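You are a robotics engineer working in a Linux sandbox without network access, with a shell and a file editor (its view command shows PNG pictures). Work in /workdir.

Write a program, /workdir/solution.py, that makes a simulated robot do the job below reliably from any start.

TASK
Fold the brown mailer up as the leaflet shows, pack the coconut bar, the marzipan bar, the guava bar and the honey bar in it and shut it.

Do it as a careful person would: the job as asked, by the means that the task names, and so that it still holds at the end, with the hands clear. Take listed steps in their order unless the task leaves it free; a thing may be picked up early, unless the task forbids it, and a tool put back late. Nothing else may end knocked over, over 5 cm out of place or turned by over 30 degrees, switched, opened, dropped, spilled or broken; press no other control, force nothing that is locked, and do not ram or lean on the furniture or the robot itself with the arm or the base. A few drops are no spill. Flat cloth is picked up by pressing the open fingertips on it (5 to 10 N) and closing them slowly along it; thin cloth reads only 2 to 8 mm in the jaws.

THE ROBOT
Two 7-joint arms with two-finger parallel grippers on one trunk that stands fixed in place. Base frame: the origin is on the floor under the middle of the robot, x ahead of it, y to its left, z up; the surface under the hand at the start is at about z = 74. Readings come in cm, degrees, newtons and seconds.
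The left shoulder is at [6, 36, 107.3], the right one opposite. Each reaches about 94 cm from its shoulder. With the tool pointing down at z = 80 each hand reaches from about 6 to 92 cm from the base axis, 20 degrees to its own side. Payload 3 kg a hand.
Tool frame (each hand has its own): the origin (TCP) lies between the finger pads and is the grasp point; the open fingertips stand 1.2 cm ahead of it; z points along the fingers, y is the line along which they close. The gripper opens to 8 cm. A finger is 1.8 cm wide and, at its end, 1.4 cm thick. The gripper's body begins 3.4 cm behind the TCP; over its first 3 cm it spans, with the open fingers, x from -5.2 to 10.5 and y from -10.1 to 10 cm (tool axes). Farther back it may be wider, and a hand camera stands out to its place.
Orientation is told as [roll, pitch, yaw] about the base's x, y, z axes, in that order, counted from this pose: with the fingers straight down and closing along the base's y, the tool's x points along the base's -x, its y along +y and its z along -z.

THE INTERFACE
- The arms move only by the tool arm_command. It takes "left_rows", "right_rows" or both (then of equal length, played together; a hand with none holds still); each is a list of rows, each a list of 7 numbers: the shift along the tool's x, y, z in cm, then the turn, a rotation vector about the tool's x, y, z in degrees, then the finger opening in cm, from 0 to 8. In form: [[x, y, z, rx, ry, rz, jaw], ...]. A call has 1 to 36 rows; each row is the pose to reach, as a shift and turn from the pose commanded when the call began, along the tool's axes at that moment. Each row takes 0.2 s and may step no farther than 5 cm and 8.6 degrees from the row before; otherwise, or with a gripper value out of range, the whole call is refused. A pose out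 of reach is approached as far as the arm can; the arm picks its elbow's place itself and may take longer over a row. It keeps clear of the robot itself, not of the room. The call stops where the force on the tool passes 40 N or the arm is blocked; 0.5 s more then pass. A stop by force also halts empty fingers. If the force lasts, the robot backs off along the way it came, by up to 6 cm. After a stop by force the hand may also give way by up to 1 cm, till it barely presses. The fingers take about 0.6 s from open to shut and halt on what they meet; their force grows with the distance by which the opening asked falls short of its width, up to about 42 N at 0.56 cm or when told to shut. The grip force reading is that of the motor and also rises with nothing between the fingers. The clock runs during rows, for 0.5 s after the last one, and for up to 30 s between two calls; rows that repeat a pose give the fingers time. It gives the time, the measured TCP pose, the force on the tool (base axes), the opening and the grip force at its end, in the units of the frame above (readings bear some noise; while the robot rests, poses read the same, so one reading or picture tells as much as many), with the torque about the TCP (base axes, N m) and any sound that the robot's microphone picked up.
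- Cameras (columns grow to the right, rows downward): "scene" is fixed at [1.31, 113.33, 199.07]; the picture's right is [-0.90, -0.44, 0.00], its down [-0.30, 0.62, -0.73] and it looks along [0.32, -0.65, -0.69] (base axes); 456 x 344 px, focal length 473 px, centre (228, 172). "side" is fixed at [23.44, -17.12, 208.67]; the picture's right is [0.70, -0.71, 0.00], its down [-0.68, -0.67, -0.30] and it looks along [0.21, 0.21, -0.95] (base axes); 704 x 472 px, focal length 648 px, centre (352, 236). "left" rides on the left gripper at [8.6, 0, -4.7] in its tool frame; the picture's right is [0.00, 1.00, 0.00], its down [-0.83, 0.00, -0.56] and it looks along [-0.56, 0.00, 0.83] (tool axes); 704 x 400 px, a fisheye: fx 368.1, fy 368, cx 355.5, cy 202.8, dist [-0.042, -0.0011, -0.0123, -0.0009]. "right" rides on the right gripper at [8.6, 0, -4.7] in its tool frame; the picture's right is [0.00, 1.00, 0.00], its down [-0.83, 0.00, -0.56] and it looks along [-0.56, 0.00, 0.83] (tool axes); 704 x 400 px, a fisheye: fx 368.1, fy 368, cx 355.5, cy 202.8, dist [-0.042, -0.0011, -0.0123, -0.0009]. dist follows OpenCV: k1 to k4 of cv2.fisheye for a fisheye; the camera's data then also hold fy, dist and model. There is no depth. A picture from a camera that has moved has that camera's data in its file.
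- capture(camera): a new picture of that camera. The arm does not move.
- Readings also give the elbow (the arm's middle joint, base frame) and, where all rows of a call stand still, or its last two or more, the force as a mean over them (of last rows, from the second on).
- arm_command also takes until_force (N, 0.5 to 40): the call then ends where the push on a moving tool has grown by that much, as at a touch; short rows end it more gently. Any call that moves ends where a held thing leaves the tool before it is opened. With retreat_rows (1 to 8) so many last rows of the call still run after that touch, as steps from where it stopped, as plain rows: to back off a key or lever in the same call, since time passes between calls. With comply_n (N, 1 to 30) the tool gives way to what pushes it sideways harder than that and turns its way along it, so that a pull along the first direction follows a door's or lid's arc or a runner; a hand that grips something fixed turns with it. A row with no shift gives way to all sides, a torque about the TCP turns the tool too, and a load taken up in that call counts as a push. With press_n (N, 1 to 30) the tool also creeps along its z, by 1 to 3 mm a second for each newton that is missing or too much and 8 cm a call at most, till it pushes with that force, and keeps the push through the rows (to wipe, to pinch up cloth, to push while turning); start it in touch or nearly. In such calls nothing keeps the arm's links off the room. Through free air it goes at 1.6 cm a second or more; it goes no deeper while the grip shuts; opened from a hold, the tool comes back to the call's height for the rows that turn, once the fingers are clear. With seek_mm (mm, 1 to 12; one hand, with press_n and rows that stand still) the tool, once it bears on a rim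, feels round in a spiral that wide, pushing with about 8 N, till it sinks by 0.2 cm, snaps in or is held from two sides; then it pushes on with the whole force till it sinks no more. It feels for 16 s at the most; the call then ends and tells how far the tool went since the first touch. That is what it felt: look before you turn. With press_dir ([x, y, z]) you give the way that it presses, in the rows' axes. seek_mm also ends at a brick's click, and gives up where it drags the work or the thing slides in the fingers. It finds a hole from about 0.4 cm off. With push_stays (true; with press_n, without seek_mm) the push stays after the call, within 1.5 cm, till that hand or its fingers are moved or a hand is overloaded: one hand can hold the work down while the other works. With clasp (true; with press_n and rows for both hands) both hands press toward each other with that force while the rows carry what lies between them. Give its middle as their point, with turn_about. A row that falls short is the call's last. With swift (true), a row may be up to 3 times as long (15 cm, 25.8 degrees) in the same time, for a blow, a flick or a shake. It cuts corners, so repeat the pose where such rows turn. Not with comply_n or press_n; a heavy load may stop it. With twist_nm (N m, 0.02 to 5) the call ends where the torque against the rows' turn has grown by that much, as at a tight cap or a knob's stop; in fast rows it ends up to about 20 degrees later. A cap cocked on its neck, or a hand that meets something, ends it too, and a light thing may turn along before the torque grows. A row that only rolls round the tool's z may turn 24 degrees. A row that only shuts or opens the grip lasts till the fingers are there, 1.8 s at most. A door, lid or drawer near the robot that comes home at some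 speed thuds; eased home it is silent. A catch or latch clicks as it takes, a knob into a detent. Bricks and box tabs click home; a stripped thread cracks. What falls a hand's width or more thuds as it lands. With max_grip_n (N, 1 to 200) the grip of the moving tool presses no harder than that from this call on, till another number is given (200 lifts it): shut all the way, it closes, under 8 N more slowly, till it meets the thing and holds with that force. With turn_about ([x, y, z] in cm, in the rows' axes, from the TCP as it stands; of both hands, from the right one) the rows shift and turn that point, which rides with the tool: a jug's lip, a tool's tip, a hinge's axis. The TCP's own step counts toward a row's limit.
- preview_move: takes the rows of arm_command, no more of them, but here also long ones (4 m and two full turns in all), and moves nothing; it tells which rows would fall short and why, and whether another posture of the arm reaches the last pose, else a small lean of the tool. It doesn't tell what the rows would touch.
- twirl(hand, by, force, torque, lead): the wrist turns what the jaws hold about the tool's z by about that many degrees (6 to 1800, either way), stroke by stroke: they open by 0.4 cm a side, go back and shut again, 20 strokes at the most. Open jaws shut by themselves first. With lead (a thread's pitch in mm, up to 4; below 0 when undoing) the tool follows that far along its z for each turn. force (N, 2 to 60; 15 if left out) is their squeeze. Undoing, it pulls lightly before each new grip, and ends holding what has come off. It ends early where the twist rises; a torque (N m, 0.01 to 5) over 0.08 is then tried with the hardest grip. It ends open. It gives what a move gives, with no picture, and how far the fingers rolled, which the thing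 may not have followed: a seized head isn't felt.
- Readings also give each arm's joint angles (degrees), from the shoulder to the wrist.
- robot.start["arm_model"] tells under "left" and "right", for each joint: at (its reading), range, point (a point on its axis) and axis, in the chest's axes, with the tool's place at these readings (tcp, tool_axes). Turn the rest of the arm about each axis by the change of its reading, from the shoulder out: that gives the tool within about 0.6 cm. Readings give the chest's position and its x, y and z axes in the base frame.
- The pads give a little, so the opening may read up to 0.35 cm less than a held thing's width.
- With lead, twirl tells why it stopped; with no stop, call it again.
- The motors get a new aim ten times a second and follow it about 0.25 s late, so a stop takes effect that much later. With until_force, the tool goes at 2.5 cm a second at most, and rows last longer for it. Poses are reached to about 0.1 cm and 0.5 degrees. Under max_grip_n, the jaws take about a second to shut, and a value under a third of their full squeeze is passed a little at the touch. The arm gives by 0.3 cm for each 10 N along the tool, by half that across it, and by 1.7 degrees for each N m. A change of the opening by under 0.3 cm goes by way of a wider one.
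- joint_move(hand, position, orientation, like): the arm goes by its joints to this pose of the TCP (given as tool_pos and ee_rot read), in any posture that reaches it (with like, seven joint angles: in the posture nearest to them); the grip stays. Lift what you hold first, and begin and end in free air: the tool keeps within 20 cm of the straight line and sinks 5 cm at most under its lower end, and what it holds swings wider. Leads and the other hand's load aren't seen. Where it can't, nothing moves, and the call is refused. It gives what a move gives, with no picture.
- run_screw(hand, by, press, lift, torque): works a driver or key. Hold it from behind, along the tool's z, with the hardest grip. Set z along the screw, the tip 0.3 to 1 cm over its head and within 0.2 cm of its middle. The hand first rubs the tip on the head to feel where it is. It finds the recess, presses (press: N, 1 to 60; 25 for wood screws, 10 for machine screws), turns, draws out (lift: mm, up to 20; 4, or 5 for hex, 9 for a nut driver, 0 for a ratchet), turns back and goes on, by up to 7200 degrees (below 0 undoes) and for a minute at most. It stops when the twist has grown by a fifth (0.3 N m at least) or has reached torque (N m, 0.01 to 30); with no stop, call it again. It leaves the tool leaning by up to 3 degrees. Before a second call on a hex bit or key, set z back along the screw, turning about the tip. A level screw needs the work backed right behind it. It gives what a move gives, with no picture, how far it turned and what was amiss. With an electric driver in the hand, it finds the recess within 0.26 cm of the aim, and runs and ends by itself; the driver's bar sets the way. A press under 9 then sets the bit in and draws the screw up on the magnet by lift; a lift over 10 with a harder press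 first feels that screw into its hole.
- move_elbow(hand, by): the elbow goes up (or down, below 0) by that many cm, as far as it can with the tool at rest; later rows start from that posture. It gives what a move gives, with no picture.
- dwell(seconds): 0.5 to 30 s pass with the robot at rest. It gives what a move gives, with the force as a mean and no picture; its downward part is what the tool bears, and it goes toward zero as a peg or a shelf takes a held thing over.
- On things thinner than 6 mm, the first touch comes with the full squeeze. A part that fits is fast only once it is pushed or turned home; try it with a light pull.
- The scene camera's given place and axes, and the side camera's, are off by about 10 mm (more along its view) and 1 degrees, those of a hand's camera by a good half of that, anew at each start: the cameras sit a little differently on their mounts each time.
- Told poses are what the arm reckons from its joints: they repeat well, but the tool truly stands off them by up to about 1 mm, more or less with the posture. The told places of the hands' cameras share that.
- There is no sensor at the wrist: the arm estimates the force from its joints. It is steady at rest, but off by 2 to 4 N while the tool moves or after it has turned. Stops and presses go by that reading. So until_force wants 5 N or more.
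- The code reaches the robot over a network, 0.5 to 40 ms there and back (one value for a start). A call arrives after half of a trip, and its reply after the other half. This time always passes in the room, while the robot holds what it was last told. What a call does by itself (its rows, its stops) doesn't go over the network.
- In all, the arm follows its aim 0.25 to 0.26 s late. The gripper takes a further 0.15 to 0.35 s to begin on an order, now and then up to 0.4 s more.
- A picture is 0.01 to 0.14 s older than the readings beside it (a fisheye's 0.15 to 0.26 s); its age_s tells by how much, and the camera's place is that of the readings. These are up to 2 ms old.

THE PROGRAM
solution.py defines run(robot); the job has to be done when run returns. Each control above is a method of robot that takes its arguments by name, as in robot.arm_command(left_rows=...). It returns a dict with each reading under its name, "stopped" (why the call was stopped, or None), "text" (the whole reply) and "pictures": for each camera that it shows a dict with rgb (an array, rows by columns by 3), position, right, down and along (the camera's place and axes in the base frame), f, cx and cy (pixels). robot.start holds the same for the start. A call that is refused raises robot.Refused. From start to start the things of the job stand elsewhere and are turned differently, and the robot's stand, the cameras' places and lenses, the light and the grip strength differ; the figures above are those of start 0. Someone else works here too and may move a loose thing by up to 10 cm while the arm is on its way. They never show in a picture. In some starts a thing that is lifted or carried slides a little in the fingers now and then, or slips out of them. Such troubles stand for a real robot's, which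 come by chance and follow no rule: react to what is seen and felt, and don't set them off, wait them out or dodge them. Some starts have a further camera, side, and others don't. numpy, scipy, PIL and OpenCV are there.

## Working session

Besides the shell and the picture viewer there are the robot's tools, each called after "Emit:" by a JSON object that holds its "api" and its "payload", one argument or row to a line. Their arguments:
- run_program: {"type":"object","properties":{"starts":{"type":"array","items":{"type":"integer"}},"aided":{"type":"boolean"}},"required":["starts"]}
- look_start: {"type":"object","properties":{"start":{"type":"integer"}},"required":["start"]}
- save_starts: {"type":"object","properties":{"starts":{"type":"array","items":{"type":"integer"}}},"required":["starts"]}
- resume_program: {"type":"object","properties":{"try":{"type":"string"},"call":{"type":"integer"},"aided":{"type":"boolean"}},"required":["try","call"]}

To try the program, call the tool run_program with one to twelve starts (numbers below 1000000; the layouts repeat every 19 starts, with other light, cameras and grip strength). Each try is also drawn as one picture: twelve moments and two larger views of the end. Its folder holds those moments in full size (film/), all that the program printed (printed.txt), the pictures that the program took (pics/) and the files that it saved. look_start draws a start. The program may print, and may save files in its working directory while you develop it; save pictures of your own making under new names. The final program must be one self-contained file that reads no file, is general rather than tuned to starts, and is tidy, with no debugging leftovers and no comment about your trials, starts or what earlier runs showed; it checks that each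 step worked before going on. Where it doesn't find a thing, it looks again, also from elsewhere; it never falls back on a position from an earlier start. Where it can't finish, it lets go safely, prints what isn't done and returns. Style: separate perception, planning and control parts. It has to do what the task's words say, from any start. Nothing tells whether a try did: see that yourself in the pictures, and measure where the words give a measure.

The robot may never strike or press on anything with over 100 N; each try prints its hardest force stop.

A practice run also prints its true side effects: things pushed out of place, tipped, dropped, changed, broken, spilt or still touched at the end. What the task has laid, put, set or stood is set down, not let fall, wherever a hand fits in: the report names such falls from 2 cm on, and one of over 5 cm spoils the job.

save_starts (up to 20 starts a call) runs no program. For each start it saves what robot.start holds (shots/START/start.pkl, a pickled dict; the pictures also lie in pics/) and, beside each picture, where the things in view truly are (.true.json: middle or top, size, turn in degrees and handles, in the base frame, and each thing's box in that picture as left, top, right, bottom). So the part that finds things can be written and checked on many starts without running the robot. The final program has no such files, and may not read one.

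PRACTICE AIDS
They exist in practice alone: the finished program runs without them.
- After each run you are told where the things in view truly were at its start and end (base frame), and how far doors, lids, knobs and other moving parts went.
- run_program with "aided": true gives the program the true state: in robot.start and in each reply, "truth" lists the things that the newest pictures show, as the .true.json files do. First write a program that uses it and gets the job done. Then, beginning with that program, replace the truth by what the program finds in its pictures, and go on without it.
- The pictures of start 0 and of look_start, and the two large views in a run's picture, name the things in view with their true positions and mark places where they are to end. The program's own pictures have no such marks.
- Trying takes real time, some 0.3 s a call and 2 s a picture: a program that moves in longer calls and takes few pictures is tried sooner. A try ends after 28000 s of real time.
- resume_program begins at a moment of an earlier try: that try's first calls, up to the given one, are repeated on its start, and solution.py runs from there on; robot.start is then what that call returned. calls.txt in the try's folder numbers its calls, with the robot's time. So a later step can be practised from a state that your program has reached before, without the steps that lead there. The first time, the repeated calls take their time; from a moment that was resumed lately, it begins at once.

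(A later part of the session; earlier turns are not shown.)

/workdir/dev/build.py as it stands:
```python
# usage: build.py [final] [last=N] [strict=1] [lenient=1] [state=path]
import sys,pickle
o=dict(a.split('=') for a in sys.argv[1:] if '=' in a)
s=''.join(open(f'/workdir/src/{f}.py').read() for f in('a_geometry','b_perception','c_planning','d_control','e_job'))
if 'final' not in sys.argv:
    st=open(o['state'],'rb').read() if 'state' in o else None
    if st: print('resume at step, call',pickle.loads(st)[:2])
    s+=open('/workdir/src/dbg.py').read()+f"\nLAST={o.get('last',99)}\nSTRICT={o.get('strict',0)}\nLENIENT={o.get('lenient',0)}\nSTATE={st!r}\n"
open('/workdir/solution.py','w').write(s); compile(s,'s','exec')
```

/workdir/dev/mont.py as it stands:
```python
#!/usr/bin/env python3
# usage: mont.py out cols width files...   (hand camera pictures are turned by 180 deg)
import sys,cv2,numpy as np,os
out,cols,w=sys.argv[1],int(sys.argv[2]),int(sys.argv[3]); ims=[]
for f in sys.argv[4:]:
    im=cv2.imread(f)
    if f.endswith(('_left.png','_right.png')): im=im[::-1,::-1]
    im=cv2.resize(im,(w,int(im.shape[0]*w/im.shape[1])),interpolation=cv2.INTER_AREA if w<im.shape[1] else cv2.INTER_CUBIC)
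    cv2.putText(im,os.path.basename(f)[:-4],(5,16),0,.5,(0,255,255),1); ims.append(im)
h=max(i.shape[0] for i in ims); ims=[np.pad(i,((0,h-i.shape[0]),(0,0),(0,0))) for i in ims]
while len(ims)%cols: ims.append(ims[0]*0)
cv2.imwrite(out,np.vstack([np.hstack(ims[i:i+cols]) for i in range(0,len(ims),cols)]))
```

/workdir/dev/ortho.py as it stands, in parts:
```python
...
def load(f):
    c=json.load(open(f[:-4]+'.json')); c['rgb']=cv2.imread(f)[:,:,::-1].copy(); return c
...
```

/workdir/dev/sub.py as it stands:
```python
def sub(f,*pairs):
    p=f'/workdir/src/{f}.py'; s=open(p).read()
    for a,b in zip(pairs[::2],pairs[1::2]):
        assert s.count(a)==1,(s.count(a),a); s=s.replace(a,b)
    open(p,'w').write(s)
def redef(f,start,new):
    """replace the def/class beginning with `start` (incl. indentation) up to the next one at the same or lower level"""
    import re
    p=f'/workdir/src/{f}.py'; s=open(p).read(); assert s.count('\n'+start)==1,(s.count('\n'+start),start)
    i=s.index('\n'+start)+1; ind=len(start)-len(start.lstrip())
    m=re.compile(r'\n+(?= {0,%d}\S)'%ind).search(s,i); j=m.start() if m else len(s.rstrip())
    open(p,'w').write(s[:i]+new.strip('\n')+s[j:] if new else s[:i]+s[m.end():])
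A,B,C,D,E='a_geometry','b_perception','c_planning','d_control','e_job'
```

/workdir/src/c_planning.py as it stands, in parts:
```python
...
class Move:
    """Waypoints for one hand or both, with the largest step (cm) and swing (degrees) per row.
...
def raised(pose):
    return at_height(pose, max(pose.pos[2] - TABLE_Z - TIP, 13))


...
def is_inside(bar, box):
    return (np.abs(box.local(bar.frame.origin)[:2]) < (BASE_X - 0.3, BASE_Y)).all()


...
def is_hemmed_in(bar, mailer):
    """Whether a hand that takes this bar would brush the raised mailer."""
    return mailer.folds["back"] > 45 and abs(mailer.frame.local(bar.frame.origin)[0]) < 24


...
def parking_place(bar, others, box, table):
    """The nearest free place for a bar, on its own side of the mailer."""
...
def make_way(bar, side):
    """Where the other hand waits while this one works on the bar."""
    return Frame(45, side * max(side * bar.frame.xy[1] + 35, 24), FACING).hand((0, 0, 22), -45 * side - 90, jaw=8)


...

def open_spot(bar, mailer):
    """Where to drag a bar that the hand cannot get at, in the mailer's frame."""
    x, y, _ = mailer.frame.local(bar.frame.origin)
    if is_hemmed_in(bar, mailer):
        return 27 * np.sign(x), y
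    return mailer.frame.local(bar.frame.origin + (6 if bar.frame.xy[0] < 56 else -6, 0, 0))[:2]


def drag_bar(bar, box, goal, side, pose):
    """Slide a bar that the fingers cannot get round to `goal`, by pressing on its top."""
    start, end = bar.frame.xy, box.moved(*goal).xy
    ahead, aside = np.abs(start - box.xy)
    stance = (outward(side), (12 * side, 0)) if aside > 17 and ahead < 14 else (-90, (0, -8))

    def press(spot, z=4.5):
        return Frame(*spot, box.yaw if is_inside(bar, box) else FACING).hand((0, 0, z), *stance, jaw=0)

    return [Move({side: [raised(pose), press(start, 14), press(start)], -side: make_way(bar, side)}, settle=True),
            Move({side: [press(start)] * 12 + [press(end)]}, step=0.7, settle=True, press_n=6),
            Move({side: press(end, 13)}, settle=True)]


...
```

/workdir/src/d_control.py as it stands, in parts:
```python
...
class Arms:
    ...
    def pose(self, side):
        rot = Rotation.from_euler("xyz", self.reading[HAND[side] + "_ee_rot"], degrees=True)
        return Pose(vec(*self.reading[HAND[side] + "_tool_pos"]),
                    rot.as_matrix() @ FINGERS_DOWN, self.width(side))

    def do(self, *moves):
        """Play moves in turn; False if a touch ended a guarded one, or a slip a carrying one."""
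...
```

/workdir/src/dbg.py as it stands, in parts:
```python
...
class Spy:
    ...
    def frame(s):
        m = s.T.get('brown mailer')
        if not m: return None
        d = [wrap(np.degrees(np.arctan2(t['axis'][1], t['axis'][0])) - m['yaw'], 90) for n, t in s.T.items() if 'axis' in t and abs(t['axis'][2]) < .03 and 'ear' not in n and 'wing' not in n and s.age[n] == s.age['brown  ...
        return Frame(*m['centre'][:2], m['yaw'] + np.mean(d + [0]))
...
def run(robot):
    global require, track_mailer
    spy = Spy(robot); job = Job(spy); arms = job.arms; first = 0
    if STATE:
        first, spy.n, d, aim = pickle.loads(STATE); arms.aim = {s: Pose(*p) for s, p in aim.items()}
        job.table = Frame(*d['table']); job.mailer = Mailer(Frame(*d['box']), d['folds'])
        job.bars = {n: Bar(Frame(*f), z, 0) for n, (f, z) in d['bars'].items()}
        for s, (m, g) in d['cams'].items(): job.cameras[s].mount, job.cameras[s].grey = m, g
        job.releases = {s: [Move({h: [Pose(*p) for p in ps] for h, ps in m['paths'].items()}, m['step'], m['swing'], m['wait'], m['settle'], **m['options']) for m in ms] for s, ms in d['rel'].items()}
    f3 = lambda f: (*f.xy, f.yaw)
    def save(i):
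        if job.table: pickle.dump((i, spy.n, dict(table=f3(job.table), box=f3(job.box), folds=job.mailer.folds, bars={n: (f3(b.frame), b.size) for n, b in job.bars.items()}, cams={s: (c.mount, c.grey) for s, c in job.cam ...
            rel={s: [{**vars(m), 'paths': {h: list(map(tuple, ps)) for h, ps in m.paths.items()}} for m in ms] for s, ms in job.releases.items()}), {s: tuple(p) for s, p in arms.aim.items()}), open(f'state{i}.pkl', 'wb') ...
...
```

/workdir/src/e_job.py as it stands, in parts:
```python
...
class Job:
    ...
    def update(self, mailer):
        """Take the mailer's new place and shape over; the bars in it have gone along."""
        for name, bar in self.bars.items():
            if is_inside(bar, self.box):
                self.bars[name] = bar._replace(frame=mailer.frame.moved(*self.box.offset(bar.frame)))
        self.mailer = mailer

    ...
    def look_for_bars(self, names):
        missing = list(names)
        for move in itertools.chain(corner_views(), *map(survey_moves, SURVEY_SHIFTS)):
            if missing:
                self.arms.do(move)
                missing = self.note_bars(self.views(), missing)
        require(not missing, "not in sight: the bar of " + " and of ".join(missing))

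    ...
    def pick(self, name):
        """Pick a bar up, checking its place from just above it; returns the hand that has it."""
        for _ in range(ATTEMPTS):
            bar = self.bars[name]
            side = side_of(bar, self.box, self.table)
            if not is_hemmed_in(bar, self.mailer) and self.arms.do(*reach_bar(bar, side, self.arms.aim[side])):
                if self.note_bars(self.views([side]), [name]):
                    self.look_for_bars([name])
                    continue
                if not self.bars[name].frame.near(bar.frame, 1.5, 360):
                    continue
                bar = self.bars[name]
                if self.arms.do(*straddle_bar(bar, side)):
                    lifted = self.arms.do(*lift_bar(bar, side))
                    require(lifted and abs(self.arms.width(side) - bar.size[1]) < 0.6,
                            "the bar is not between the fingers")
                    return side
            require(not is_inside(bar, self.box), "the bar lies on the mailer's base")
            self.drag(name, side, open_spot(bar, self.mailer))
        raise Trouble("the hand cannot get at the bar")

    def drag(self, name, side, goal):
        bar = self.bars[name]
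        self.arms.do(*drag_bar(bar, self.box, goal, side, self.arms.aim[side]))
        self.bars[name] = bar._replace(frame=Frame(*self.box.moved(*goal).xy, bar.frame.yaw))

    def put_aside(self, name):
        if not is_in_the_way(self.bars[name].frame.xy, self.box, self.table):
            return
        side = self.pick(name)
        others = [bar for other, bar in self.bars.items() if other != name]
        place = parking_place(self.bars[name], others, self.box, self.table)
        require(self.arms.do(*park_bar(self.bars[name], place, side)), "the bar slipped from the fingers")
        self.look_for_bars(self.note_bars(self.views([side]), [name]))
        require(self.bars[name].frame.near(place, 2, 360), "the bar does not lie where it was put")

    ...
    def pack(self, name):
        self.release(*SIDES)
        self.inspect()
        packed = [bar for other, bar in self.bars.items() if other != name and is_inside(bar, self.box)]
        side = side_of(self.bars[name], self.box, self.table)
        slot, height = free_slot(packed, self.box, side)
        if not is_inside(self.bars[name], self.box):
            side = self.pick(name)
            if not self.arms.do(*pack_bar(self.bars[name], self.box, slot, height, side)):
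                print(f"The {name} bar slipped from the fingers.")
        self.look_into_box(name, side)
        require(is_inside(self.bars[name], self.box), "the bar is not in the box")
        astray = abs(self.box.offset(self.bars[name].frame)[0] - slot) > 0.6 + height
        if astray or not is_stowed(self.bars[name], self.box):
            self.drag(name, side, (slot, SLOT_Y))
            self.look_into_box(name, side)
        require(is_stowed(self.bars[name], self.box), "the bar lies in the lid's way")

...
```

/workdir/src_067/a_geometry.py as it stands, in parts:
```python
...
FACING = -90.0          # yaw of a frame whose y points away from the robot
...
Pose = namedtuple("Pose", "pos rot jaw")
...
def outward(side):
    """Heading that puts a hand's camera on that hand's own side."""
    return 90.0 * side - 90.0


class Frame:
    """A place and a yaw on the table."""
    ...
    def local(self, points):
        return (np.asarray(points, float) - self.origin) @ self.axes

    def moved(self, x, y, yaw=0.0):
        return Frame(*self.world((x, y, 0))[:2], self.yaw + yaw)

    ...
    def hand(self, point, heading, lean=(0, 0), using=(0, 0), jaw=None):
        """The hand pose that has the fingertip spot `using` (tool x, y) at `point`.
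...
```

```bash
cd /workdir && grep -E "^(353|354|355|359|360|365|366|377|378|383|384) " runs/074_start219/joints.txt | cut -c1-70; grep "!!" runs/074_start219/log.txt | tail -n 6; sed -n '/== 12/,/== 13/p' runs/074_start215/log.txt | grep "/1 l.*j0.00" ; P=runs/074_start219/pics; python3 dev/mont.py v/m1.png 3 420 $P/394_left.png $P/407_left.png $P/509_left.png; sed -n '/== 6/,/== 7/p' runs/074_start219/log.txt | cut -c1-150
```

```text
353 arm_command left[43.9,12.3,79.8][0.0,-7.9,-0.2][-8.4,22.2,32.3,144
354 arm_command left[44.3,26.6,75.9][0.0,-8.2,0.1][-12.7,24.3,13.1,147
355 arm_command left[43.9,26.7,88.2][0.0,-8.2,0.1][-29.8,-8.7,48.2,162
359 arm_command left[44.1,12.8,79.7][0.0,-7.9,0.1][-11.3,22.9,34.3,144
360 arm_command left[44.6,26.7,75.5][0.0,-7.9,0.1][-15.9,25.6,16.1,146
365 arm_command left[44.1,12.8,79.7][-0.1,-7.9,-0.1][-16.4,24.5,39.0,1
366 arm_command left[44.5,26.5,75.3][-0.2,-8.0,0.1][-20.8,26.9,20.9,14
377 arm_command left[44.1,12.7,79.7][0.0,-8.0,0.0][-7.7,22.0,30.9,145.
378 arm_command left[44.3,26.7,77.1][0.0,-8.0,0.0][-14.2,21.6,14.9,149
383 arm_command left[44.2,12.8,79.8][-0.3,-8.2,-0.1][-13.4,23.4,36.0,1
384 arm_command left[44.5,26.7,76.6][0.2,-8.3,-0.2][-19.6,23.6,19.9,14
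  !! 299 ['heard: click']
  !! 321 ['stopped in row 3 (left hand): the held thing left the tool']
  !! 324 ['heard: click']
  !! 342 ['stopped in row 21 (left hand): the held thing left the tool']
  !! 456 ['stopped in row 28 (left hand): the force on the tool passed its limit at 40 N']
  !! 457 ['stopped in row 1 (left hand): the force on the tool passed its limit at 40 N']
    .270/1 l[1,-2,0]j0.00 r[0,2,-3]j7.98 [0.1,0.0,0.0]  
    .276/1 l[1,0,1]j0.00 r[-2,2,0]j7.98 [0.1,0.0,0.0]  
    .282/1 l[1,1,2]j0.00 r[-2,1,0]j7.98 [0.1,0.0,0.0]  
    .293/1 l[1,4,0]j0.00 r[0,0,-2]j7.98 [0.1,0.1,-0.0]  
    .299/1 l[6,1,9]j0.00 r[-2,0,-2]j7.98 [0.1,0.1,-0.0]  
== 6 raise the flap on the right call 210 t=348
    .211/0 l[-2,0,3]j0.26 r[0,1,1]j0.00 [-0.1,0.1,-0.0] z0.1 
    .212/1 l[-5,0,0]j0.47 r[0,3,1]j0.00 [-0.3,1.3,0.8] z2.5 rbe=79 F=36
    .213/2 l[-12,-1,2]j0.18 r[9,4,1]j0.00 [-0.7,1.6,-0.0] z2.5 ri=4 rt=4 ro=2
  !! 214 ['stopped in row 8 (left hand): the held thing left the tool']
    .215/3 l[-4,1,-1]j0.00 r[-2,0,2]j0.00 [-0.5,5.3,1.1] z1.9 ri=-0 rt=-0 F=31
    .216/4 l[-3,0,0]j0.00 r[-1,1,2]j0.00 [-0.4,4.9,1.1] z2.7 
    .217/5 l[-2,1,-1]j0.00 r[1,1,1]j0.00 [-0.4,5.0,1.1] z2.7 
    .218/6 l[-3,0,-1]j0.00 r[0,1,0]j0.00 [-0.4,5.0,1.1] z2.7 
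    .219/0 l[-3,0,0]j0.00 r[1,-2,1]j7.98 [-0.4,5.0,1.1] z2.7 L=-1 B=55
  look 220 q=0.36 1s moved [-2.1,0.8,1.1] err [-1.8,-4.2,0.0] F=89(31) B=61(55) rbe=85(79) ro=38(1)
Could not raise the flap on the right: the mailer does not look as it should
    .221/0 l[-4,0,-1]j2.50 r[1,-2,0]j7.98 [0.0,5.7,-1.8] z2.7 
    .222/0 l[-3,0,-2]j2.50 r[-1,-1,0]j7.98 [-0.4,5.8,-0.5]  F=37
    .223/0 l[-4,-1,-2]j3.51 r[-2,0,0]j7.98 [-0.4,5.8,-0.5]  
    .226/0 l[-1,1,-4]j8.01 r[-1,-1,1]j7.98 [-0.4,5.8,-0.5]  
  look 229 q=0.86 1s moved [-0.4,5.6,-0.3] err [0.0,-0.1,0.2] F=35(37) rbe=84(79)
    .230/0 l[-4,0,0]j8.01 r[-1,-2,1]j7.98 [-0.0,0.1,-0.2]  
    .233/0 l[-3,2,1]j8.01 r[0,-1,1]j7.98 [-0.0,0.1,-0.2]  
    .234/0 l[0,-1,5]j0.26 r[-2,-2,0]j7.98 [0.1,0.0,-0.2] z0.1 F=89
    .235/0 l[-3,2,2]j0.26 r[-1,-3,0]j7.98 [0.2,-5.6,0.3] z0.1 
    .236/0 l[-2,2,5]j0.26 r[0,-2,-1]j7.98 [0.0,0.1,0.0]  
  look 237 q=0.94 0s moved [-0.1,-0.0,0.2] err [-0.1,-0.1,0.2] rbe=84(79)
    .238/0 l[-3,1,5]j0.26 r[1,2,0]j0.00 [0.1,0.1,-0.2] z0.1 ro=0
    .239/1 l[-6,1,-1]j0.26 r[0,2,2]j0.00 [-0.1,-0.2,0.2] z6.4 B=57 F=32
    .240/2 l[-7,0,0]j0.26 r[2,2,1]j0.00 [-0.1,-0.2,0.1] z6.4 
    .241/3 l[-4,1,4]j0.26 r[2,2,2]j0.00 [-0.1,0.1,0.8] z0.3 ri=9 rt=10 ro=21 F=87
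    .242/4 l[-6,-3,14]j0.26 r[1,2,2]j0.00 [-0.1,0.1,0.9] z0.1 F=89
    .243/5 l[-6,-2,15]j0.26 r[2,2,0]j0.00 [-0.1,0.1,0.4] z0.1 ri=6 rt=7 rfe=87 ro=65
    .244/6 l[-7,-2,13]j0.26 r[1,1,0]j0.00 [-0.1,0.1,0.3]  ri=1 rt=1 ro=29
    .245/0 l[-6,-2,12]j0.26 r[0,-2,0]j8.01 [-0.0,0.1,0.3]  rfe=86
  look 247 q=0.89 0s moved [-0.1,-0.1,0.0] err [-0.1,-0.2,-0.3] rbe=84(78) ro=29(29)
== 7 fold the ears on the left call 247 t=407
```

View /workdir/v/m1.png

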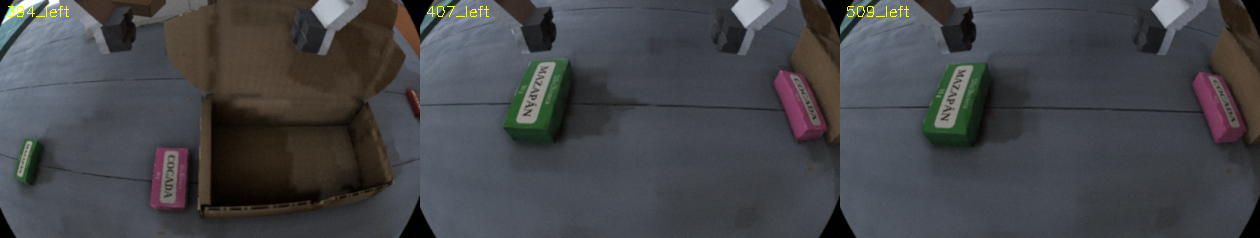

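```bash
cd /workdir && python3 - <<'E'
exec(open('dev/sub.py').read())
redef(C,'def open_spot','''def open_spot(bar, others, mailer):
    """Where to drag a bar that the hand cannot get at, away from the others, in the mailer's frame."""
    box = mailer.frame
    x, y, _ = box.local(bar.frame.origin)
    if is_hemmed_in(bar, mailer):
        spots = [(27 * np.sign(x), max(y, -3) + shift) for shift in (0, 4, 8)]
    else:
        spots = [(x, y + shift) for shift in (-7, 7) if y + shift > -4] + [(x + 7 * np.sign(x), y)]
    return max(spots, key=lambda spot: min(8, *[np.linalg.norm(box.moved(*spot).xy - other.frame.xy)
                                                for other in others]))
''')
redef(C,'def drag_bar','''def touch_bar(bar, box, side, pose):
    """Bring the shut fingers down on the top of a bar that they cannot get round."""
    ahead, aside = np.abs(bar.frame.xy - box.xy)
    stance = (outward(side), (12 * side, 0)) if aside > 17 and ahead < 14 else (-90, (0, -8))

    def over(z):
        return Frame(*bar.frame.xy, box.yaw if aside < 17 else FACING).hand((0, 0, z), *stance, jaw=0)

    return [Move({side: [raised(pose), over(14), over(5)], -side: make_way(bar, side)}, settle=True),
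            Move({side: over(1)}, step=0.25, until_force=8)]


def drag_bar(shift, side, pose):
    """Slide the bar under the fingertips, which are at `pose`, by pressing on it."""
    there = pose._replace(pos=pose.pos + (*shift, 0))
    return [Move({side: [pose] * 6 + [there]}, step=0.7, settle=True, press_n=8),
            Move({side: raised(there)}, settle=True)]
''')
sub(C,'box.yaw if aside < 17 else FACING','box.yaw if is_inside(bar, box) else FACING')
redef(E,'    def drag','''    def drag(self, name, side, spot):
        bar, goal = self.bars[name], self.box.moved(*spot).xy
        if self.arms.do(*touch_bar(bar, self.box, side, self.arms.aim[side])):
            self.arms.do(Move({side: raised(self.arms.aim[side])}, settle=True))
            return self.look_for_bars([name])
        self.arms.do(*drag_bar(goal - bar.frame.xy, side, self.arms.aim[side]))
        self.bars[name] = bar._replace(frame=Frame(*goal, bar.frame.yaw))

    def other_bars(self, name):
        return [bar for other, bar in self.bars.items() if other != name]
''')
sub(E,'open_spot(bar, self.mailer)','open_spot(bar, self.other_bars(name), self.mailer)',
'''        others = [bar for other, bar in self.bars.items() if other != name]
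        place = parking_place(self.bars[name], others,''','''        place = parking_place(self.bars[name], self.other_bars(name),''',
'[bar for other, bar in self.bars.items() if other != name and is_inside(bar, self.box)]','[bar for bar in self.other_bars(name) if is_inside(bar, self.box)]')
sub('dbg','arms.aim = {s: Pose(*p) for s, p in aim.items()}','arms.aim.update({s: Pose(*p) for s, p in aim.items()})')
import pickle
i,n,d,aim=pickle.load(open('runs/074_start219/state11.pkl','rb')); d['rel']={}
pickle.dump((i,349,d,{}),open('/tmp/st.pkl','wb'))
E
python3 dev/build.py state=/tmp/st.pkl last=12; sed -n '/== 9/,/== 10/p' runs/074_start215/log.txt | cut -c1-130 | tail -n 22; grep -n "rt=\|ri=" runs/074_start215/log.txt | tail -n 4 | cut -c1-130
```

```text
resume at step, call (11, 349)
    .172/3 l[-1,-1,-1]j0.00 r[-2,2,-3]j1.36 [0.1,0.0,-0.7] z0.1 lbe=93 ri=105 rt=70 lfe=105
    .173/4 l[0,-1,-1]j0.00 r[-3,4,-2]j0.91 [-0.0,0.0,-0.7]  ri=110
    .174/5 l[0,-1,-1]j0.00 r[-2,3,-3]j0.94 [-0.0,0.0,-0.2]  
    .175/6 l[0,-1,-1]j0.00 r[3,1,19]j0.98 [0.1,0.0,-0.2]  lbe=96 ri=106 rt=73
    .176/0 l[-1,-1,-1]j0.00 r[-2,0,-3]j2.31 [-0.0,0.0,-0.0]  ri=103 rt=76
    .177/1 l[-1,-1,-1]j0.00 r[-2,3,-2]j2.31 [-0.0,0.0,-0.0]  
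    .178/2 l[-1,-1,-1]j0.00 r[-3,2,-3]j1.78 [-0.0,0.0,-0.0]  
    .179/3 l[-1,-1,-1]j0.00 r[-3,3,-2]j1.40 [-0.0,0.0,-0.0]  
    .180/4 l[-1,-1,-1]j0.00 r[-3,2,-2]j0.91 [0.1,0.0,-0.0]  
    .181/5 l[-1,-1,-1]j0.00 r[0,3,-2]j1.05 [0.1,0.0,-0.0]  lbe=94
    .182/6 l[-1,-1,-2]j0.00 r[4,-2,16]j1.08 [0.1,0.0,-0.0]  ri=101 rt=78
    .183/0 l[-1,-1,-2]j0.00 r[-1,0,-2]j2.27 [0.1,0.0,-0.0]  
    .184/1 l[-1,-1,-2]j0.00 r[-1,2,-1]j2.27 [0.1,0.0,-0.0]  
    .185/2 l[-1,0,-2]j0.00 r[-3,2,-4]j1.78 [-0.0,0.1,-0.0]  
    .186/3 l[-1,-1,-2]j0.00 r[-3,2,-2]j1.40 [-0.0,0.1,-0.0]  
    .187/4 l[-1,0,-2]j0.00 r[-2,2,-2]j0.94 [-0.0,0.0,-0.0] z0.1 
    .188/5 l[-1,-1,-2]j0.00 r[-1,2,-2]j0.98 [-0.0,0.0,-0.0] z0.1 
  !! 189 ['heard: click']
    .189/6 l[-1,0,-2]j0.00 r[1,-3,17]j1.01 [-0.0,0.0,-0.0]  ri=99 rt=80
    .190/0 l[-1,0,-2]j0.00 r[0,-1,7]j3.01 [-0.0,0.0,-0.0]  
    .191/1 l[-1,0,-1]j0.00 r[-2,3,-2]j3.01 [0.4,-0.0,-0.0]  lbe=90 lfe=101 B=83 F=82
== 10 lock the left wall call 191 t=373
345:  look 394 q=0.97 0s moved [-0.1,-0.1,0.2] err [-0.0,-0.0,0.2] L=-2(-0) rt=90(81) ri=90(98)
358:  look 410 q=0.99 0s moved [-0.2,-0.2,0.5] err [-0.1,-0.1,0.2] L=86(90) rt=90(81) ri=90(98)
363:  look 416 q=1.00 0s moved [0.0,0.0,0.0] err [-0.1,-0.1,0.2] L=90(94) T=90(85) rt=90(81) ri=90(98)
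365:  folds lw=94 lbe=89 li=90 lt=89 lo=89 ri=98 rt=81 ro=90 rfe=89 L=94 rbe=89 lfe=89 rw=93 T=85 B=88 F=83
```

Emit:
{"api": "resume_program", "payload": {
  "try": "074_start219",
  "call": 349,
  "aided": true
}}

```text
start 219: the program ran to its end; ended at 748 s after 72 calls; force stops 6, the hardest at 40 N; side effects: none; picture: runs/075_start219/film.png
truly, at the start (base frame, cm): brown mailer middle [57.2, 4.3, 74.1], turned 108.0 degrees; coconut bar middle [49.8, 42.6, 74.8], turned 175.0 degrees; brown mailer inside top [56.8, 4.2, 74.3], turned 108.0 degrees; marzipan bar middle [38.1, 21.3, 74.8], turned -152.0 degrees; guava bar middle [46.7, -21.7, 74.8], turned -134.0 degrees; honey bar middle [46.1, -34.7, 74.8], turned 118.0 degrees; brown mailer left inner wall middle [62.6, -12.6, 74.1], turned to 0.0 degrees (shut 90.0, open 0.0); brown mailer left wall top middle [61.8, -10.0, 74.1], turned to 0.0 degrees (shut 90.0, open 0.0); brown mailer left back ear middle [53.7, -9.1, 74.1], turned to 0.0 degrees (shut 90.0, open 0.0); brown mailer left outer wall middle [61.0, -7.4, 74.1], turned to -0.0 degrees (shut 90.0, open 0.0); brown mailer left lid wing middle [46.0, -10.2, 74.1], turned to 0.0 degrees (shut 90.0, open 0.0); brown mailer left front ear middle [67.9, -4.5, 74.1], turned to -0.0 degrees (shut 90.0, open 0.0); brown mailer right inner wall middle [51.8, 21.3, 74.1], turned to 0.0 degrees (shut 90.0, open 0.0); brown mailer right wall top middle [52.6, 18.7, 74.1], turned to 0.0 degrees (shut 90.0, open 0.0); brown mailer right front ear middle [60.7, 17.8, 74.1], turned to -0.0 degrees (shut 90.0, open 0.0); brown mailer right outer wall middle [53.4, 16.0, 74.1], turned to -0.0 degrees (shut 90.0, open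 0.0)
truly, at the end (base frame, cm): brown mailer middle [46.1, -0.2, 74.1], turned -90.0 degrees; coconut bar middle [45.2, 5.3, 75.1], turned 180.0 degrees; brown mailer inside top [46.5, -0.2, 74.3], turned -90.0 degrees; marzipan bar middle [45.4, 1.5, 75.1], turned -179.0 degrees; guava bar middle [56.0, -33.0, 74.8], turned 180.0 degrees; honey bar middle [46.1, -34.7, 74.8], turned 118.0 degrees; brown mailer left lid wing middle [51.9, 10.2, 84.1], turned to 0.4 degrees (shut 90.0, open 0.0); brown mailer tuck flap middle [52.5, -0.2, 91.1], turned to 0.4 degrees (shut 90.0, open 0.0); brown mailer left wall top middle [46.0, 9.3, 79.1], turned to 90.1 degrees (shut 90.0, open 0.0); brown mailer lid middle [52.0, -0.2, 84.0], turned to -0.2 degrees (shut 90.0, open 0.0); brown mailer left inner wall middle [46.0, 8.9, 76.7], turned to 89.0 degrees (shut 90.0, open 0.0); brown mailer left outer wall middle [46.0, 9.6, 76.6], turned to 89.4 degrees (shut 90.0, open 0.0); brown mailer left back ear middle [49.1, 9.3, 76.6], turned to 89.4 degrees (shut 90.0, open 0.0); brown mailer left front ear middle [43.0, 9.3, 76.5], turned to 89.4 degrees (shut 90.0, open 0.0); brown mailer back wall middle [51.4, -0.2, 76.6], turned to 85.7 degrees (shut 90.0, open 0.0); brown mailer front wall middle [40.9, -0.3, 76.6], turned to 89.0 degrees (shut 90.0, open 0.0)
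truly, parts that move: brown mailer left inner wall turns from 90 (shut) to 0 (open) degrees: 0 at the start, 0 to 100.9 on the way, 89 at the end; brown mailer left wall top turns from 90 (shut) to 0 (open) degrees: 0 at the start, -0.7 to 97.4 on the way, 90.1 at the end; brown mailer left back ear turns from 90 (shut) to 0 (open) degrees: 0 at the start, -3.3 to 155.2 on the way, 89.4 at the end; brown mailer left outer wall turns from 90 (shut) to 0 (open) degrees: -0 at the start, -0 to 89.8 on the way, 89.4 at the end; brown mailer left lid wing turns from 90 (shut) to 0 (open) degrees: 0 at the start, 0 to 0.5 on the way, 0.4 at the end; brown mailer left front ear turns from 90 (shut) to 0 (open) degrees: -0 at the start, -0 to 163 on the way, 89.4 at the end; brown mailer right inner wall turns from 90 (shut) to 0 (open) degrees: 0 at the start, -0.3 to 109.3 on the way, 88 at the end; brown mailer right wall top turns from 90 (shut) to 0 (open) degrees: 0 at the start, -0.5 to 97.9 on the way, 91.2 at the end
```

```bash
cd /workdir && cut -c1-100 runs/075_start219/log.txt | sed -E 's/ r\[[-0-9,]*\]j[0-9.]*//' | head -60
```

```text
== 11 pack the coconut bar call 349 t=614
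    .350/0 l[-4,1,3]j8.01 [0.2,0.2,0.1]  rt=91 lt=90 rfe=89 lfe=89 ro=89 lo=89 ri=8
  look 353 q=0.88 0s moved [0.2,0.1,0.3] err [0.1,-0.1,0.1]
    .354/0 l[-1,0,1]j8.01 [-0.1,0.1,-0.1]  rbe=89 F=89 B=86
    .355/1 l[-1,2,1]j8.01 [-0.1,0.1,-0.1]  
    .357/0 l[0,-1,-1]j8.01 [-0.1,0.1,-0.2]  
    .360/0 l[-1,1,0]j0.00 [-0.1,0.1,-0.1]  lbe=89
  !! 361 ['stopped in row 15 (left hand): the force on the tool changed by as much as was asked']
    .361/1 l[0,-1,2]j0.00 [-0.1,0.1,-0.1]  
    .362/0 l[6,-2,6]j0.00 [-0.1,0.1,-0.2]  
    .363/1 l[1,1,-2]j0.00 [-0.1,0.1,-0.2]  
    .364/0 l[1,0,-2]j8.01 [-0.1,0.1,-0.2]  
    .365/1 l[0,-1,3]j8.01 [-0.1,0.1,-0.2]  
    .367/0 l[0,0,2]j4.81 [-0.1,0.1,-0.2]  
    .368/1 l[0,0,1]j4.81 [-0.1,0.1,-0.2]  
    .369/0 l[0,-1,0]j3.17 [-0.1,0.1,-0.2]  
    .370/1 l[0,1,-3]j3.17 [-0.1,0.1,-0.2]  
  !! 371 ['stopped in row 9 (left hand): the held thing left the tool']
    .371/0 l[0,-1,-1]j1.01 [-0.1,0.1,-0.1]  
The coconut bar slipped from the fingers.
    .372/0 l[-1,-1,-2]j8.01 [-0.1,0.1,-0.1]  
    .376/0 l[2,0,-2]j8.01 [-0.1,0.1,-0.2]  
Could not pack the coconut bar: the bar is not in the box
    .379/0 l[1,0,-2]j8.01 [-0.1,0.1,-0.2]  
    .380/0 l[-2,1,1]j8.01 [-0.1,0.1,-0.1]  
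  look 383 q=0.93 0s moved [-0.0,-0.1,-0.2] err [0.0,-0.2,-0.1]
    .384/0 l[-3,1,2]j0.00 [-0.0,0.2,0.1]  
  !! 385 ['stopped in row 14 (left hand): the force on the tool changed by as much as was asked']
    .385/1 l[0,0,2]j0.00 [-0.0,0.2,0.1]  
    .386/0 l[5,-4,10]j0.00 [-0.0,0.2,0.1]  
    .387/1 l[1,-1,-1]j0.00 [-0.0,0.2,0.1]  
    .388/0 l[3,-1,-5]j7.98 [-0.0,0.2,0.1]  
    .389/1 l[0,-1,2]j7.98 [-0.0,0.2,0.1]  
    .391/0 l[0,-1,3]j4.78 [-0.0,0.2,0.1]  
    .392/1 l[0,2,-1]j4.78 [-0.0,0.2,0.1]  
    .393/0 l[0,2,-1]j3.17 [-0.0,0.2,0.1]  
    .394/1 l[0,1,-1]j3.17 [-0.0,0.2,0.1]  
    .395/0 l[-2,0,0]j3.17 [-0.0,0.2,0.1]  
    .396/1 l[-2,2,1]j3.17 [-0.0,0.2,0.1]  
    .397/2 l[-1,1,1]j3.93 [-0.1,0.2,0.1]  
    .398/3 l[-1,1,-3]j3.82 [-0.1,0.2,0.1]  
    .399/0 l[0,1,-2]j7.98 [-0.1,0.2,0.1]  
  bars c[-5.5,-0.9,1.1,-0.5] seen [-5.5,-0.8,0.7]
== 12 pack the marzipan bar call 402 t=714
    .403/0 l[-1,2,1]j7.98 [-0.1,0.2,0.1]  
  look 406 q=0.92 0s moved [-0.0,0.0,0.1] err [0.1,-0.1,0.0]
    .407/0 l[1,0,1]j7.98 [-0.1,0.1,-0.0]  
    .408/1 l[-1,3,0]j7.98 [-0.1,0.1,-0.0]  
    .410/0 l[-1,2,0]j4.78 [-0.1,0.1,-0.0]  
    .411/1 l[1,0,-1]j4.78 [-0.1,0.1,-0.0]  
    .412/0 l[1,0,0]j3.17 [-0.1,0.1,-0.0]  
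    .413/1 l[1,0,-2]j3.17 [-0.1,0.1,-0.0]  
    .414/0 l[-1,0,-2]j3.17 [-0.1,0.1,-0.0]  
    .415/1 l[1,1,-1]j3.17 [-0.1,0.1,-0.0]  
    .416/2 l[0,0,-1]j3.85 [-0.1,0.1,-0.0]  
    .417/3 l[0,0,-3]j3.85 [-0.1,0.1,-0.0]  
    .418/0 l[1,0,-2]j7.98 [-0.1,0.1,-0.0]  
  bars c[-5.5,-0.9,1.1,-0.5] m[-1.7,-0.7,1.1,0.5] seen [-1.7,-0.7,0.5]
== end call 421 t 747.4
  folds rt=91 lt=90 rfe=89 lfe=89 ro=89 lo=89 ri=88 li=89 rbe=89 F=89 B=86 lbe=89
```

```bash
cd /workdir && cat dev/seat.py; python3 dev/seat.py 067; python3 dev/seat.py 074;  sed -n '/== 9/,/== 10/p' runs/074_start215/log.txt | cut -c1-130 | head -n 32 | tail -n 22
```

```text
import re,sys,glob
for d in sorted(sum([glob.glob(f'/workdir/runs/{b}_start*') for b in sys.argv[1:]],[])):
    t=open(d+'/log.txt').read()
    for st,h in(('lock the right','r'),('lock the left','l')):
        m=re.search(r'== \d+ '+st+r'.*?(?=\n==|\Z)',t,re.S)
        if not m: continue
        L=m.group(0).split('\n'); out=[]; on=False
        for l in L:
            g=re.match(r'\s+\.\d+/(\d+) .*?'+h+r'\[(-?\d+),(-?\d+),(-?\d+)\]j([\d.]+)',l)
            if g and g.group(1)=='8': on=True
            if on and 'click' in l: out.append('CLICK')
            if on and 'limit' in l: out.append('STOP')
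            if on and g:
                if float(g.group(5))>2.8: break
                out.append(f'{g.group(5)}/{g.group(4)}')
        print(d[-7:],h,*out)
tart104 r 1.80/-1 2.36/2 2.42/8 2.05/8 1.40/3 0.90/3 1.02/-1 CLICK 2.42/13
tart104 l 1.74/0 2.29/0 2.36/4 1.89/0 1.43/0 0.93/-1 0.93/-1 CLICK 1.05/14
tart106 r 1.82/-1 2.37/-1 2.45/9 2.09/9 1.62/9 0.91/6 STOP 1.08/4 1.09/17 2.30/0 2.30/3 1.76/2 1.39/0 0.92/0 0.92/-1 1.13/19 2.28/-4 2.28/0 1.81/-1 1.34/-4 0.97/-1 0.97/-1 CLICK 1.01/15
tart106 l 1.78/1 2.30/1 2.32/5 1.93/5 1.46/4 0.90/2 1.08/-2 1.11/20 2.30/-1 2.30/1 1.81/1 1.40/0 0.92/0 1.08/0 1.11/20 2.31/-1 2.32/1 1.83/-1 1.33/-1 0.97/-2 0.97/-2 CLICK 1.02/16
tart107 r 1.74/0 2.28/1 2.35/8 1.91/8 1.33/-1 0.92/0 0.96/0 CLICK 1.00/17
tart107 l 1.69/0 2.33/0 2.35/4 CLICK 1.84/0 1.33/-2 0.92/1 1.03/0 1.00/12
tart108 r 1.67/1 2.65/-1 2.34/5 1.83/1 1.43/2 0.92/-2 0.99/0 CLICK 1.04/14
tart108 l 1.75/3 2.59/-1 2.18/0 CLICK 1.83/1 1.40/-2 0.92/-1 1.11/-2 1.18/15
tart110 r 1.80/0 2.34/0 2.42/6 2.00/8 1.44/4 0.92/4 1.04/-1 CLICK 0.98/15
tart110 l 1.74/1 2.32/0 2.34/5 1.93/5 1.32/-1 0.92/0 1.06/-1 1.08/20 2.25/0 2.25/1 1.85/1 1.35/0 0.92/-1 1.06/-1 1.09/15 2.30/-1 2.30/1 1.80/0 1.30/0 0.98/-1 0.98/-1 CLICK 1.02/15
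tart111 r 1.80/-1 2.39/1 2.45/6 2.14/7 1.64/7 0.93/5 2.33/0 CLICK 1.12/15
tart111 l 1.83/-2 2.20/-1 2.42/3 2.05/3 1.49/3 0.93/3 1.05/-1 CLICK 1.02/14
tart112 r 1.69/1 2.29/0 2.33/6 1.80/4 1.32/2 0.90/1 1.03/1 CLICK 1.08/14
tart112 l 1.58/0 2.31/-1 2.31/0 1.89/-1 1.34/-3 0.90/-1 0.92/-1 CLICK 1.08/12
tart113 r 1.62/1 2.34/0 2.30/1 1.80/0 1.30/-1 0.90/-1 0.94/0 CLICK 1.08/16
tart113 l 1.66/1 2.30/0 2.34/6 CLICK 1.84/1 1.40/-3 0.90/-2 1.04/-3 1.12/13
tart114 r 1.73/2 2.34/3 2.38/8 1.87/7 1.44/7 0.94/6 0.94/2 1.15/23 2.27/3 2.27/3 1.76/4 1.37/4 0.94/4 0.94/4 CLICK 1.04/18
tart114 l 1.76/0 2.30/1 2.30/3 1.87/3 1.51/5 0.90/4 1.04/2 1.08/17 2.30/-1 2.30/2 1.84/0 1.37/0 0.90/0 0.94/0 1.19/21
tart116 r 1.73/-3 2.30/-3 2.37/4 1.84/-3 1.33/-5 0.92/-5 1.08/-4 1.10/18 2.30/-3 2.30/-1 1.79/-3 1.38/-5 0.92/-5 1.01/-5 CLICK 1.01/11
tart116 l 1.79/3 2.35/0 2.42/10 2.05/11 1.43/2 0.92/4 1.08/4 1.10/21 2.35/2 2.35/4 1.84/2 1.33/2 0.92/4 0.92/2 1.13/22 2.30/2 2.28/3 1.84/2 1.33/2 0.99/3 0.99/3 CLICK 1.01/15
tart211 r 1.84/2 2.20/2 2.32/3 1.92/3 1.48/4 0.92/1 1.12/4 1.12/23 2.32/1 2.32/3 1.80/2 1.40/2 0.92/2 1.08/1 1.12/23 2.28/-1 2.24/3 1.80/2 1.36/2 1.00/1 1.00/1 CLICK 1.04/19
tart211 l 1.80/-2 2.12/-1 2.40/6 2.00/7 1.44/8 0.92/7 1.04/1 CLICK 1.00/14
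tart213 r 1.73/-1 2.35/-2 2.38/0 1.77/-1 1.33/0 0.92/-1 0.99/-1 CLICK 0.99/16
tart213 l 1.87/-1 2.35/2 2.45/9 2.18/8 1.67/8 0.92/8 CLICK 1.05/-1 1.16/17
tart215 r 1.50/-2 2.34/0 2.31/1 1.82/-1 1.36/-3 0.91/-2 0.94/-3 0.98/19 2.31/-3 2.31/-2 1.78/-3 1.40/-2 0.91/-2 1.05/-2 1.08/16 2.27/-2 2.27/-1 1.78/-4 1.40/-2 0.94/-2 0.98/-2 CLICK 1.01/17
tart215 l 1.50/-2 2.31/-1 2.31/0 1.85/-1 1.36/-1 0.91/-1 1.05/-1 CLICK 1.01/12
tart218 r 1.73/3 2.30/4 2.36/9 1.84/10 1.31/2 CLICK 0.93/2 1.03/2 1.03/15
tart218 l 1.73/0 2.34/0 2.30/0 1.84/-1 1.31/-2 0.91/-1 0.89/-2 1.22/19 2.11/-1 2.34/0 1.79/-1 1.39/-1 0.91/-1 0.93/-2 1.08/20 2.30/-3 2.28/0 1.79/-1 1.63/-1 0.95/0 0.95/-1 CLICK 0.99/15
tart219 r 1.85/0 2.34/1 2.44/12 2.16/11 1.69/11 0.91/9 1.04/-2 STOP CLICK 1.07/15
tart219 l 1.77/-3 2.31/-3 2.31/-1 1.77/-5 1.38/-4 CLICK 0.94/-4 1.07/-5 1.04/10
tart223 r 1.84/2 2.32/-1 2.40/9 2.11/8 1.59/11 0.92/10 1.05/0 CLICK 1.05/16
tart223 l 1.81/-1 2.19/-2 2.40/4 2.00/3 1.65/6 0.92/6 1.05/0 1.05/19 2.27/-2 2.27/0 1.76/-2 1.35/-2 0.92/-2 1.05/-1 CLICK 1.00/13
tart225 r 1.73/1 2.30/1 2.34/7 0.90/0 1.37/-1 0.90/2 1.04/1 CLICK 1.08/18
tart225 l 1.73/0 2.30/1 2.38/8 1.94/7 1.40/0 0.94/-1 0.94/-2 CLICK 1.08/14
tart227 r 1.75/0 2.34/0 2.38/8 1.93/8 1.33/0 CLICK 0.94/-2 1.01/-1 1.01/14
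tart227 l 1.61/0 2.34/0 2.34/2 1.89/3 1.33/-1 CLICK 0.94/-1 1.05/0 1.01/14
  look 156 q=0.94 0s moved [-0.0,0.0,-0.4] err [0.0,-0.0,0.0] F=87(89) B=86(86) lfe=85(97) rbe=85(80)
    .157/0 l[-1,-4,10]j0.00 r[-2,3,-3]j0.00 [-0.0,0.0,-0.0]  
    .158/1 l[-1,-3,10]j0.00 r[0,1,-2]j0.00 [-0.0,0.1,-0.2]  lbe=87 ri=5 rt=6 ro=87
    .159/2 l[-1,-3,9]j0.00 r[0,2,0]j4.03 [-0.0,0.0,-0.7]  ri=11 rt=81 ro=89 rfe=89 rbe=89 lfe=100
    .160/3 l[-1,-2,9]j0.00 r[1,2,0]j3.60 [-0.0,0.0,-0.7]  rt=99
    .161/4 l[-1,-2,8]j0.00 r[-3,2,3]j3.18 [-0.0,0.0,-0.7]  ri=31
  !! 162 ['stopped in row 2 (left hand): the force on the tool passed its limit at 40 N']
  !! 163 ['stopped in row 3 (right hand): the held thing left the tool']
    .164/5 l[-2,0,1]j0.00 r[0,1,-1]j2.48 [0.1,0.2,-1.8] z0.1 ri=55 rt=96 lfe=109
  !! 165 ['stopped in row 2 (right hand): the held thing left the tool']
    .166/6 l[0,0,0]j0.00 r[-4,2,-1]j2.24 [-0.0,0.2,-1.8]  lbe=90 ri=74 rt=83
    .167/7 l[-1,0,0]j0.00 r[-2,2,-2]j1.75 [-0.0,0.2,-1.8]  ri=83
    .168/8 l[0,-1,0]j0.00 r[-2,2,-2]j1.50 [0.1,0.2,-1.8] z0.1 ri=92 rt=77 lfe=107
    .169/0 l[-1,-1,0]j0.00 r[0,3,0]j2.34 [0.1,0.2,-1.3]  ri=83
    .170/1 l[-1,-1,0]j0.00 r[-2,2,1]j2.31 [0.1,0.2,-1.3]  ri=87
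    .171/2 l[-1,-1,0]j0.00 r[-3,2,-1]j1.82 [0.1,0.2,-1.3]  ri=96 rt=74
    .172/3 l[-1,-1,-1]j0.00 r[-2,2,-3]j1.36 [0.1,0.0,-0.7] z0.1 lbe=93 ri=105 rt=70 lfe=105
    .173/4 l[0,-1,-1]j0.00 r[-3,4,-2]j0.91 [-0.0,0.0,-0.7]  ri=110
    .174/5 l[0,-1,-1]j0.00 r[-2,3,-3]j0.94 [-0.0,0.0,-0.2]  
    .175/6 l[0,-1,-1]j0.00 r[3,1,19]j0.98 [0.1,0.0,-0.2]  lbe=96 ri=106 rt=73
    .176/0 l[-1,-1,-1]j0.00 r[-2,0,-3]j2.31 [-0.0,0.0,-0.0]  ri=103 rt=76
    .177/1 l[-1,-1,-1]j0.00 r[-2,3,-2]j2.31 [-0.0,0.0,-0.0]  
```

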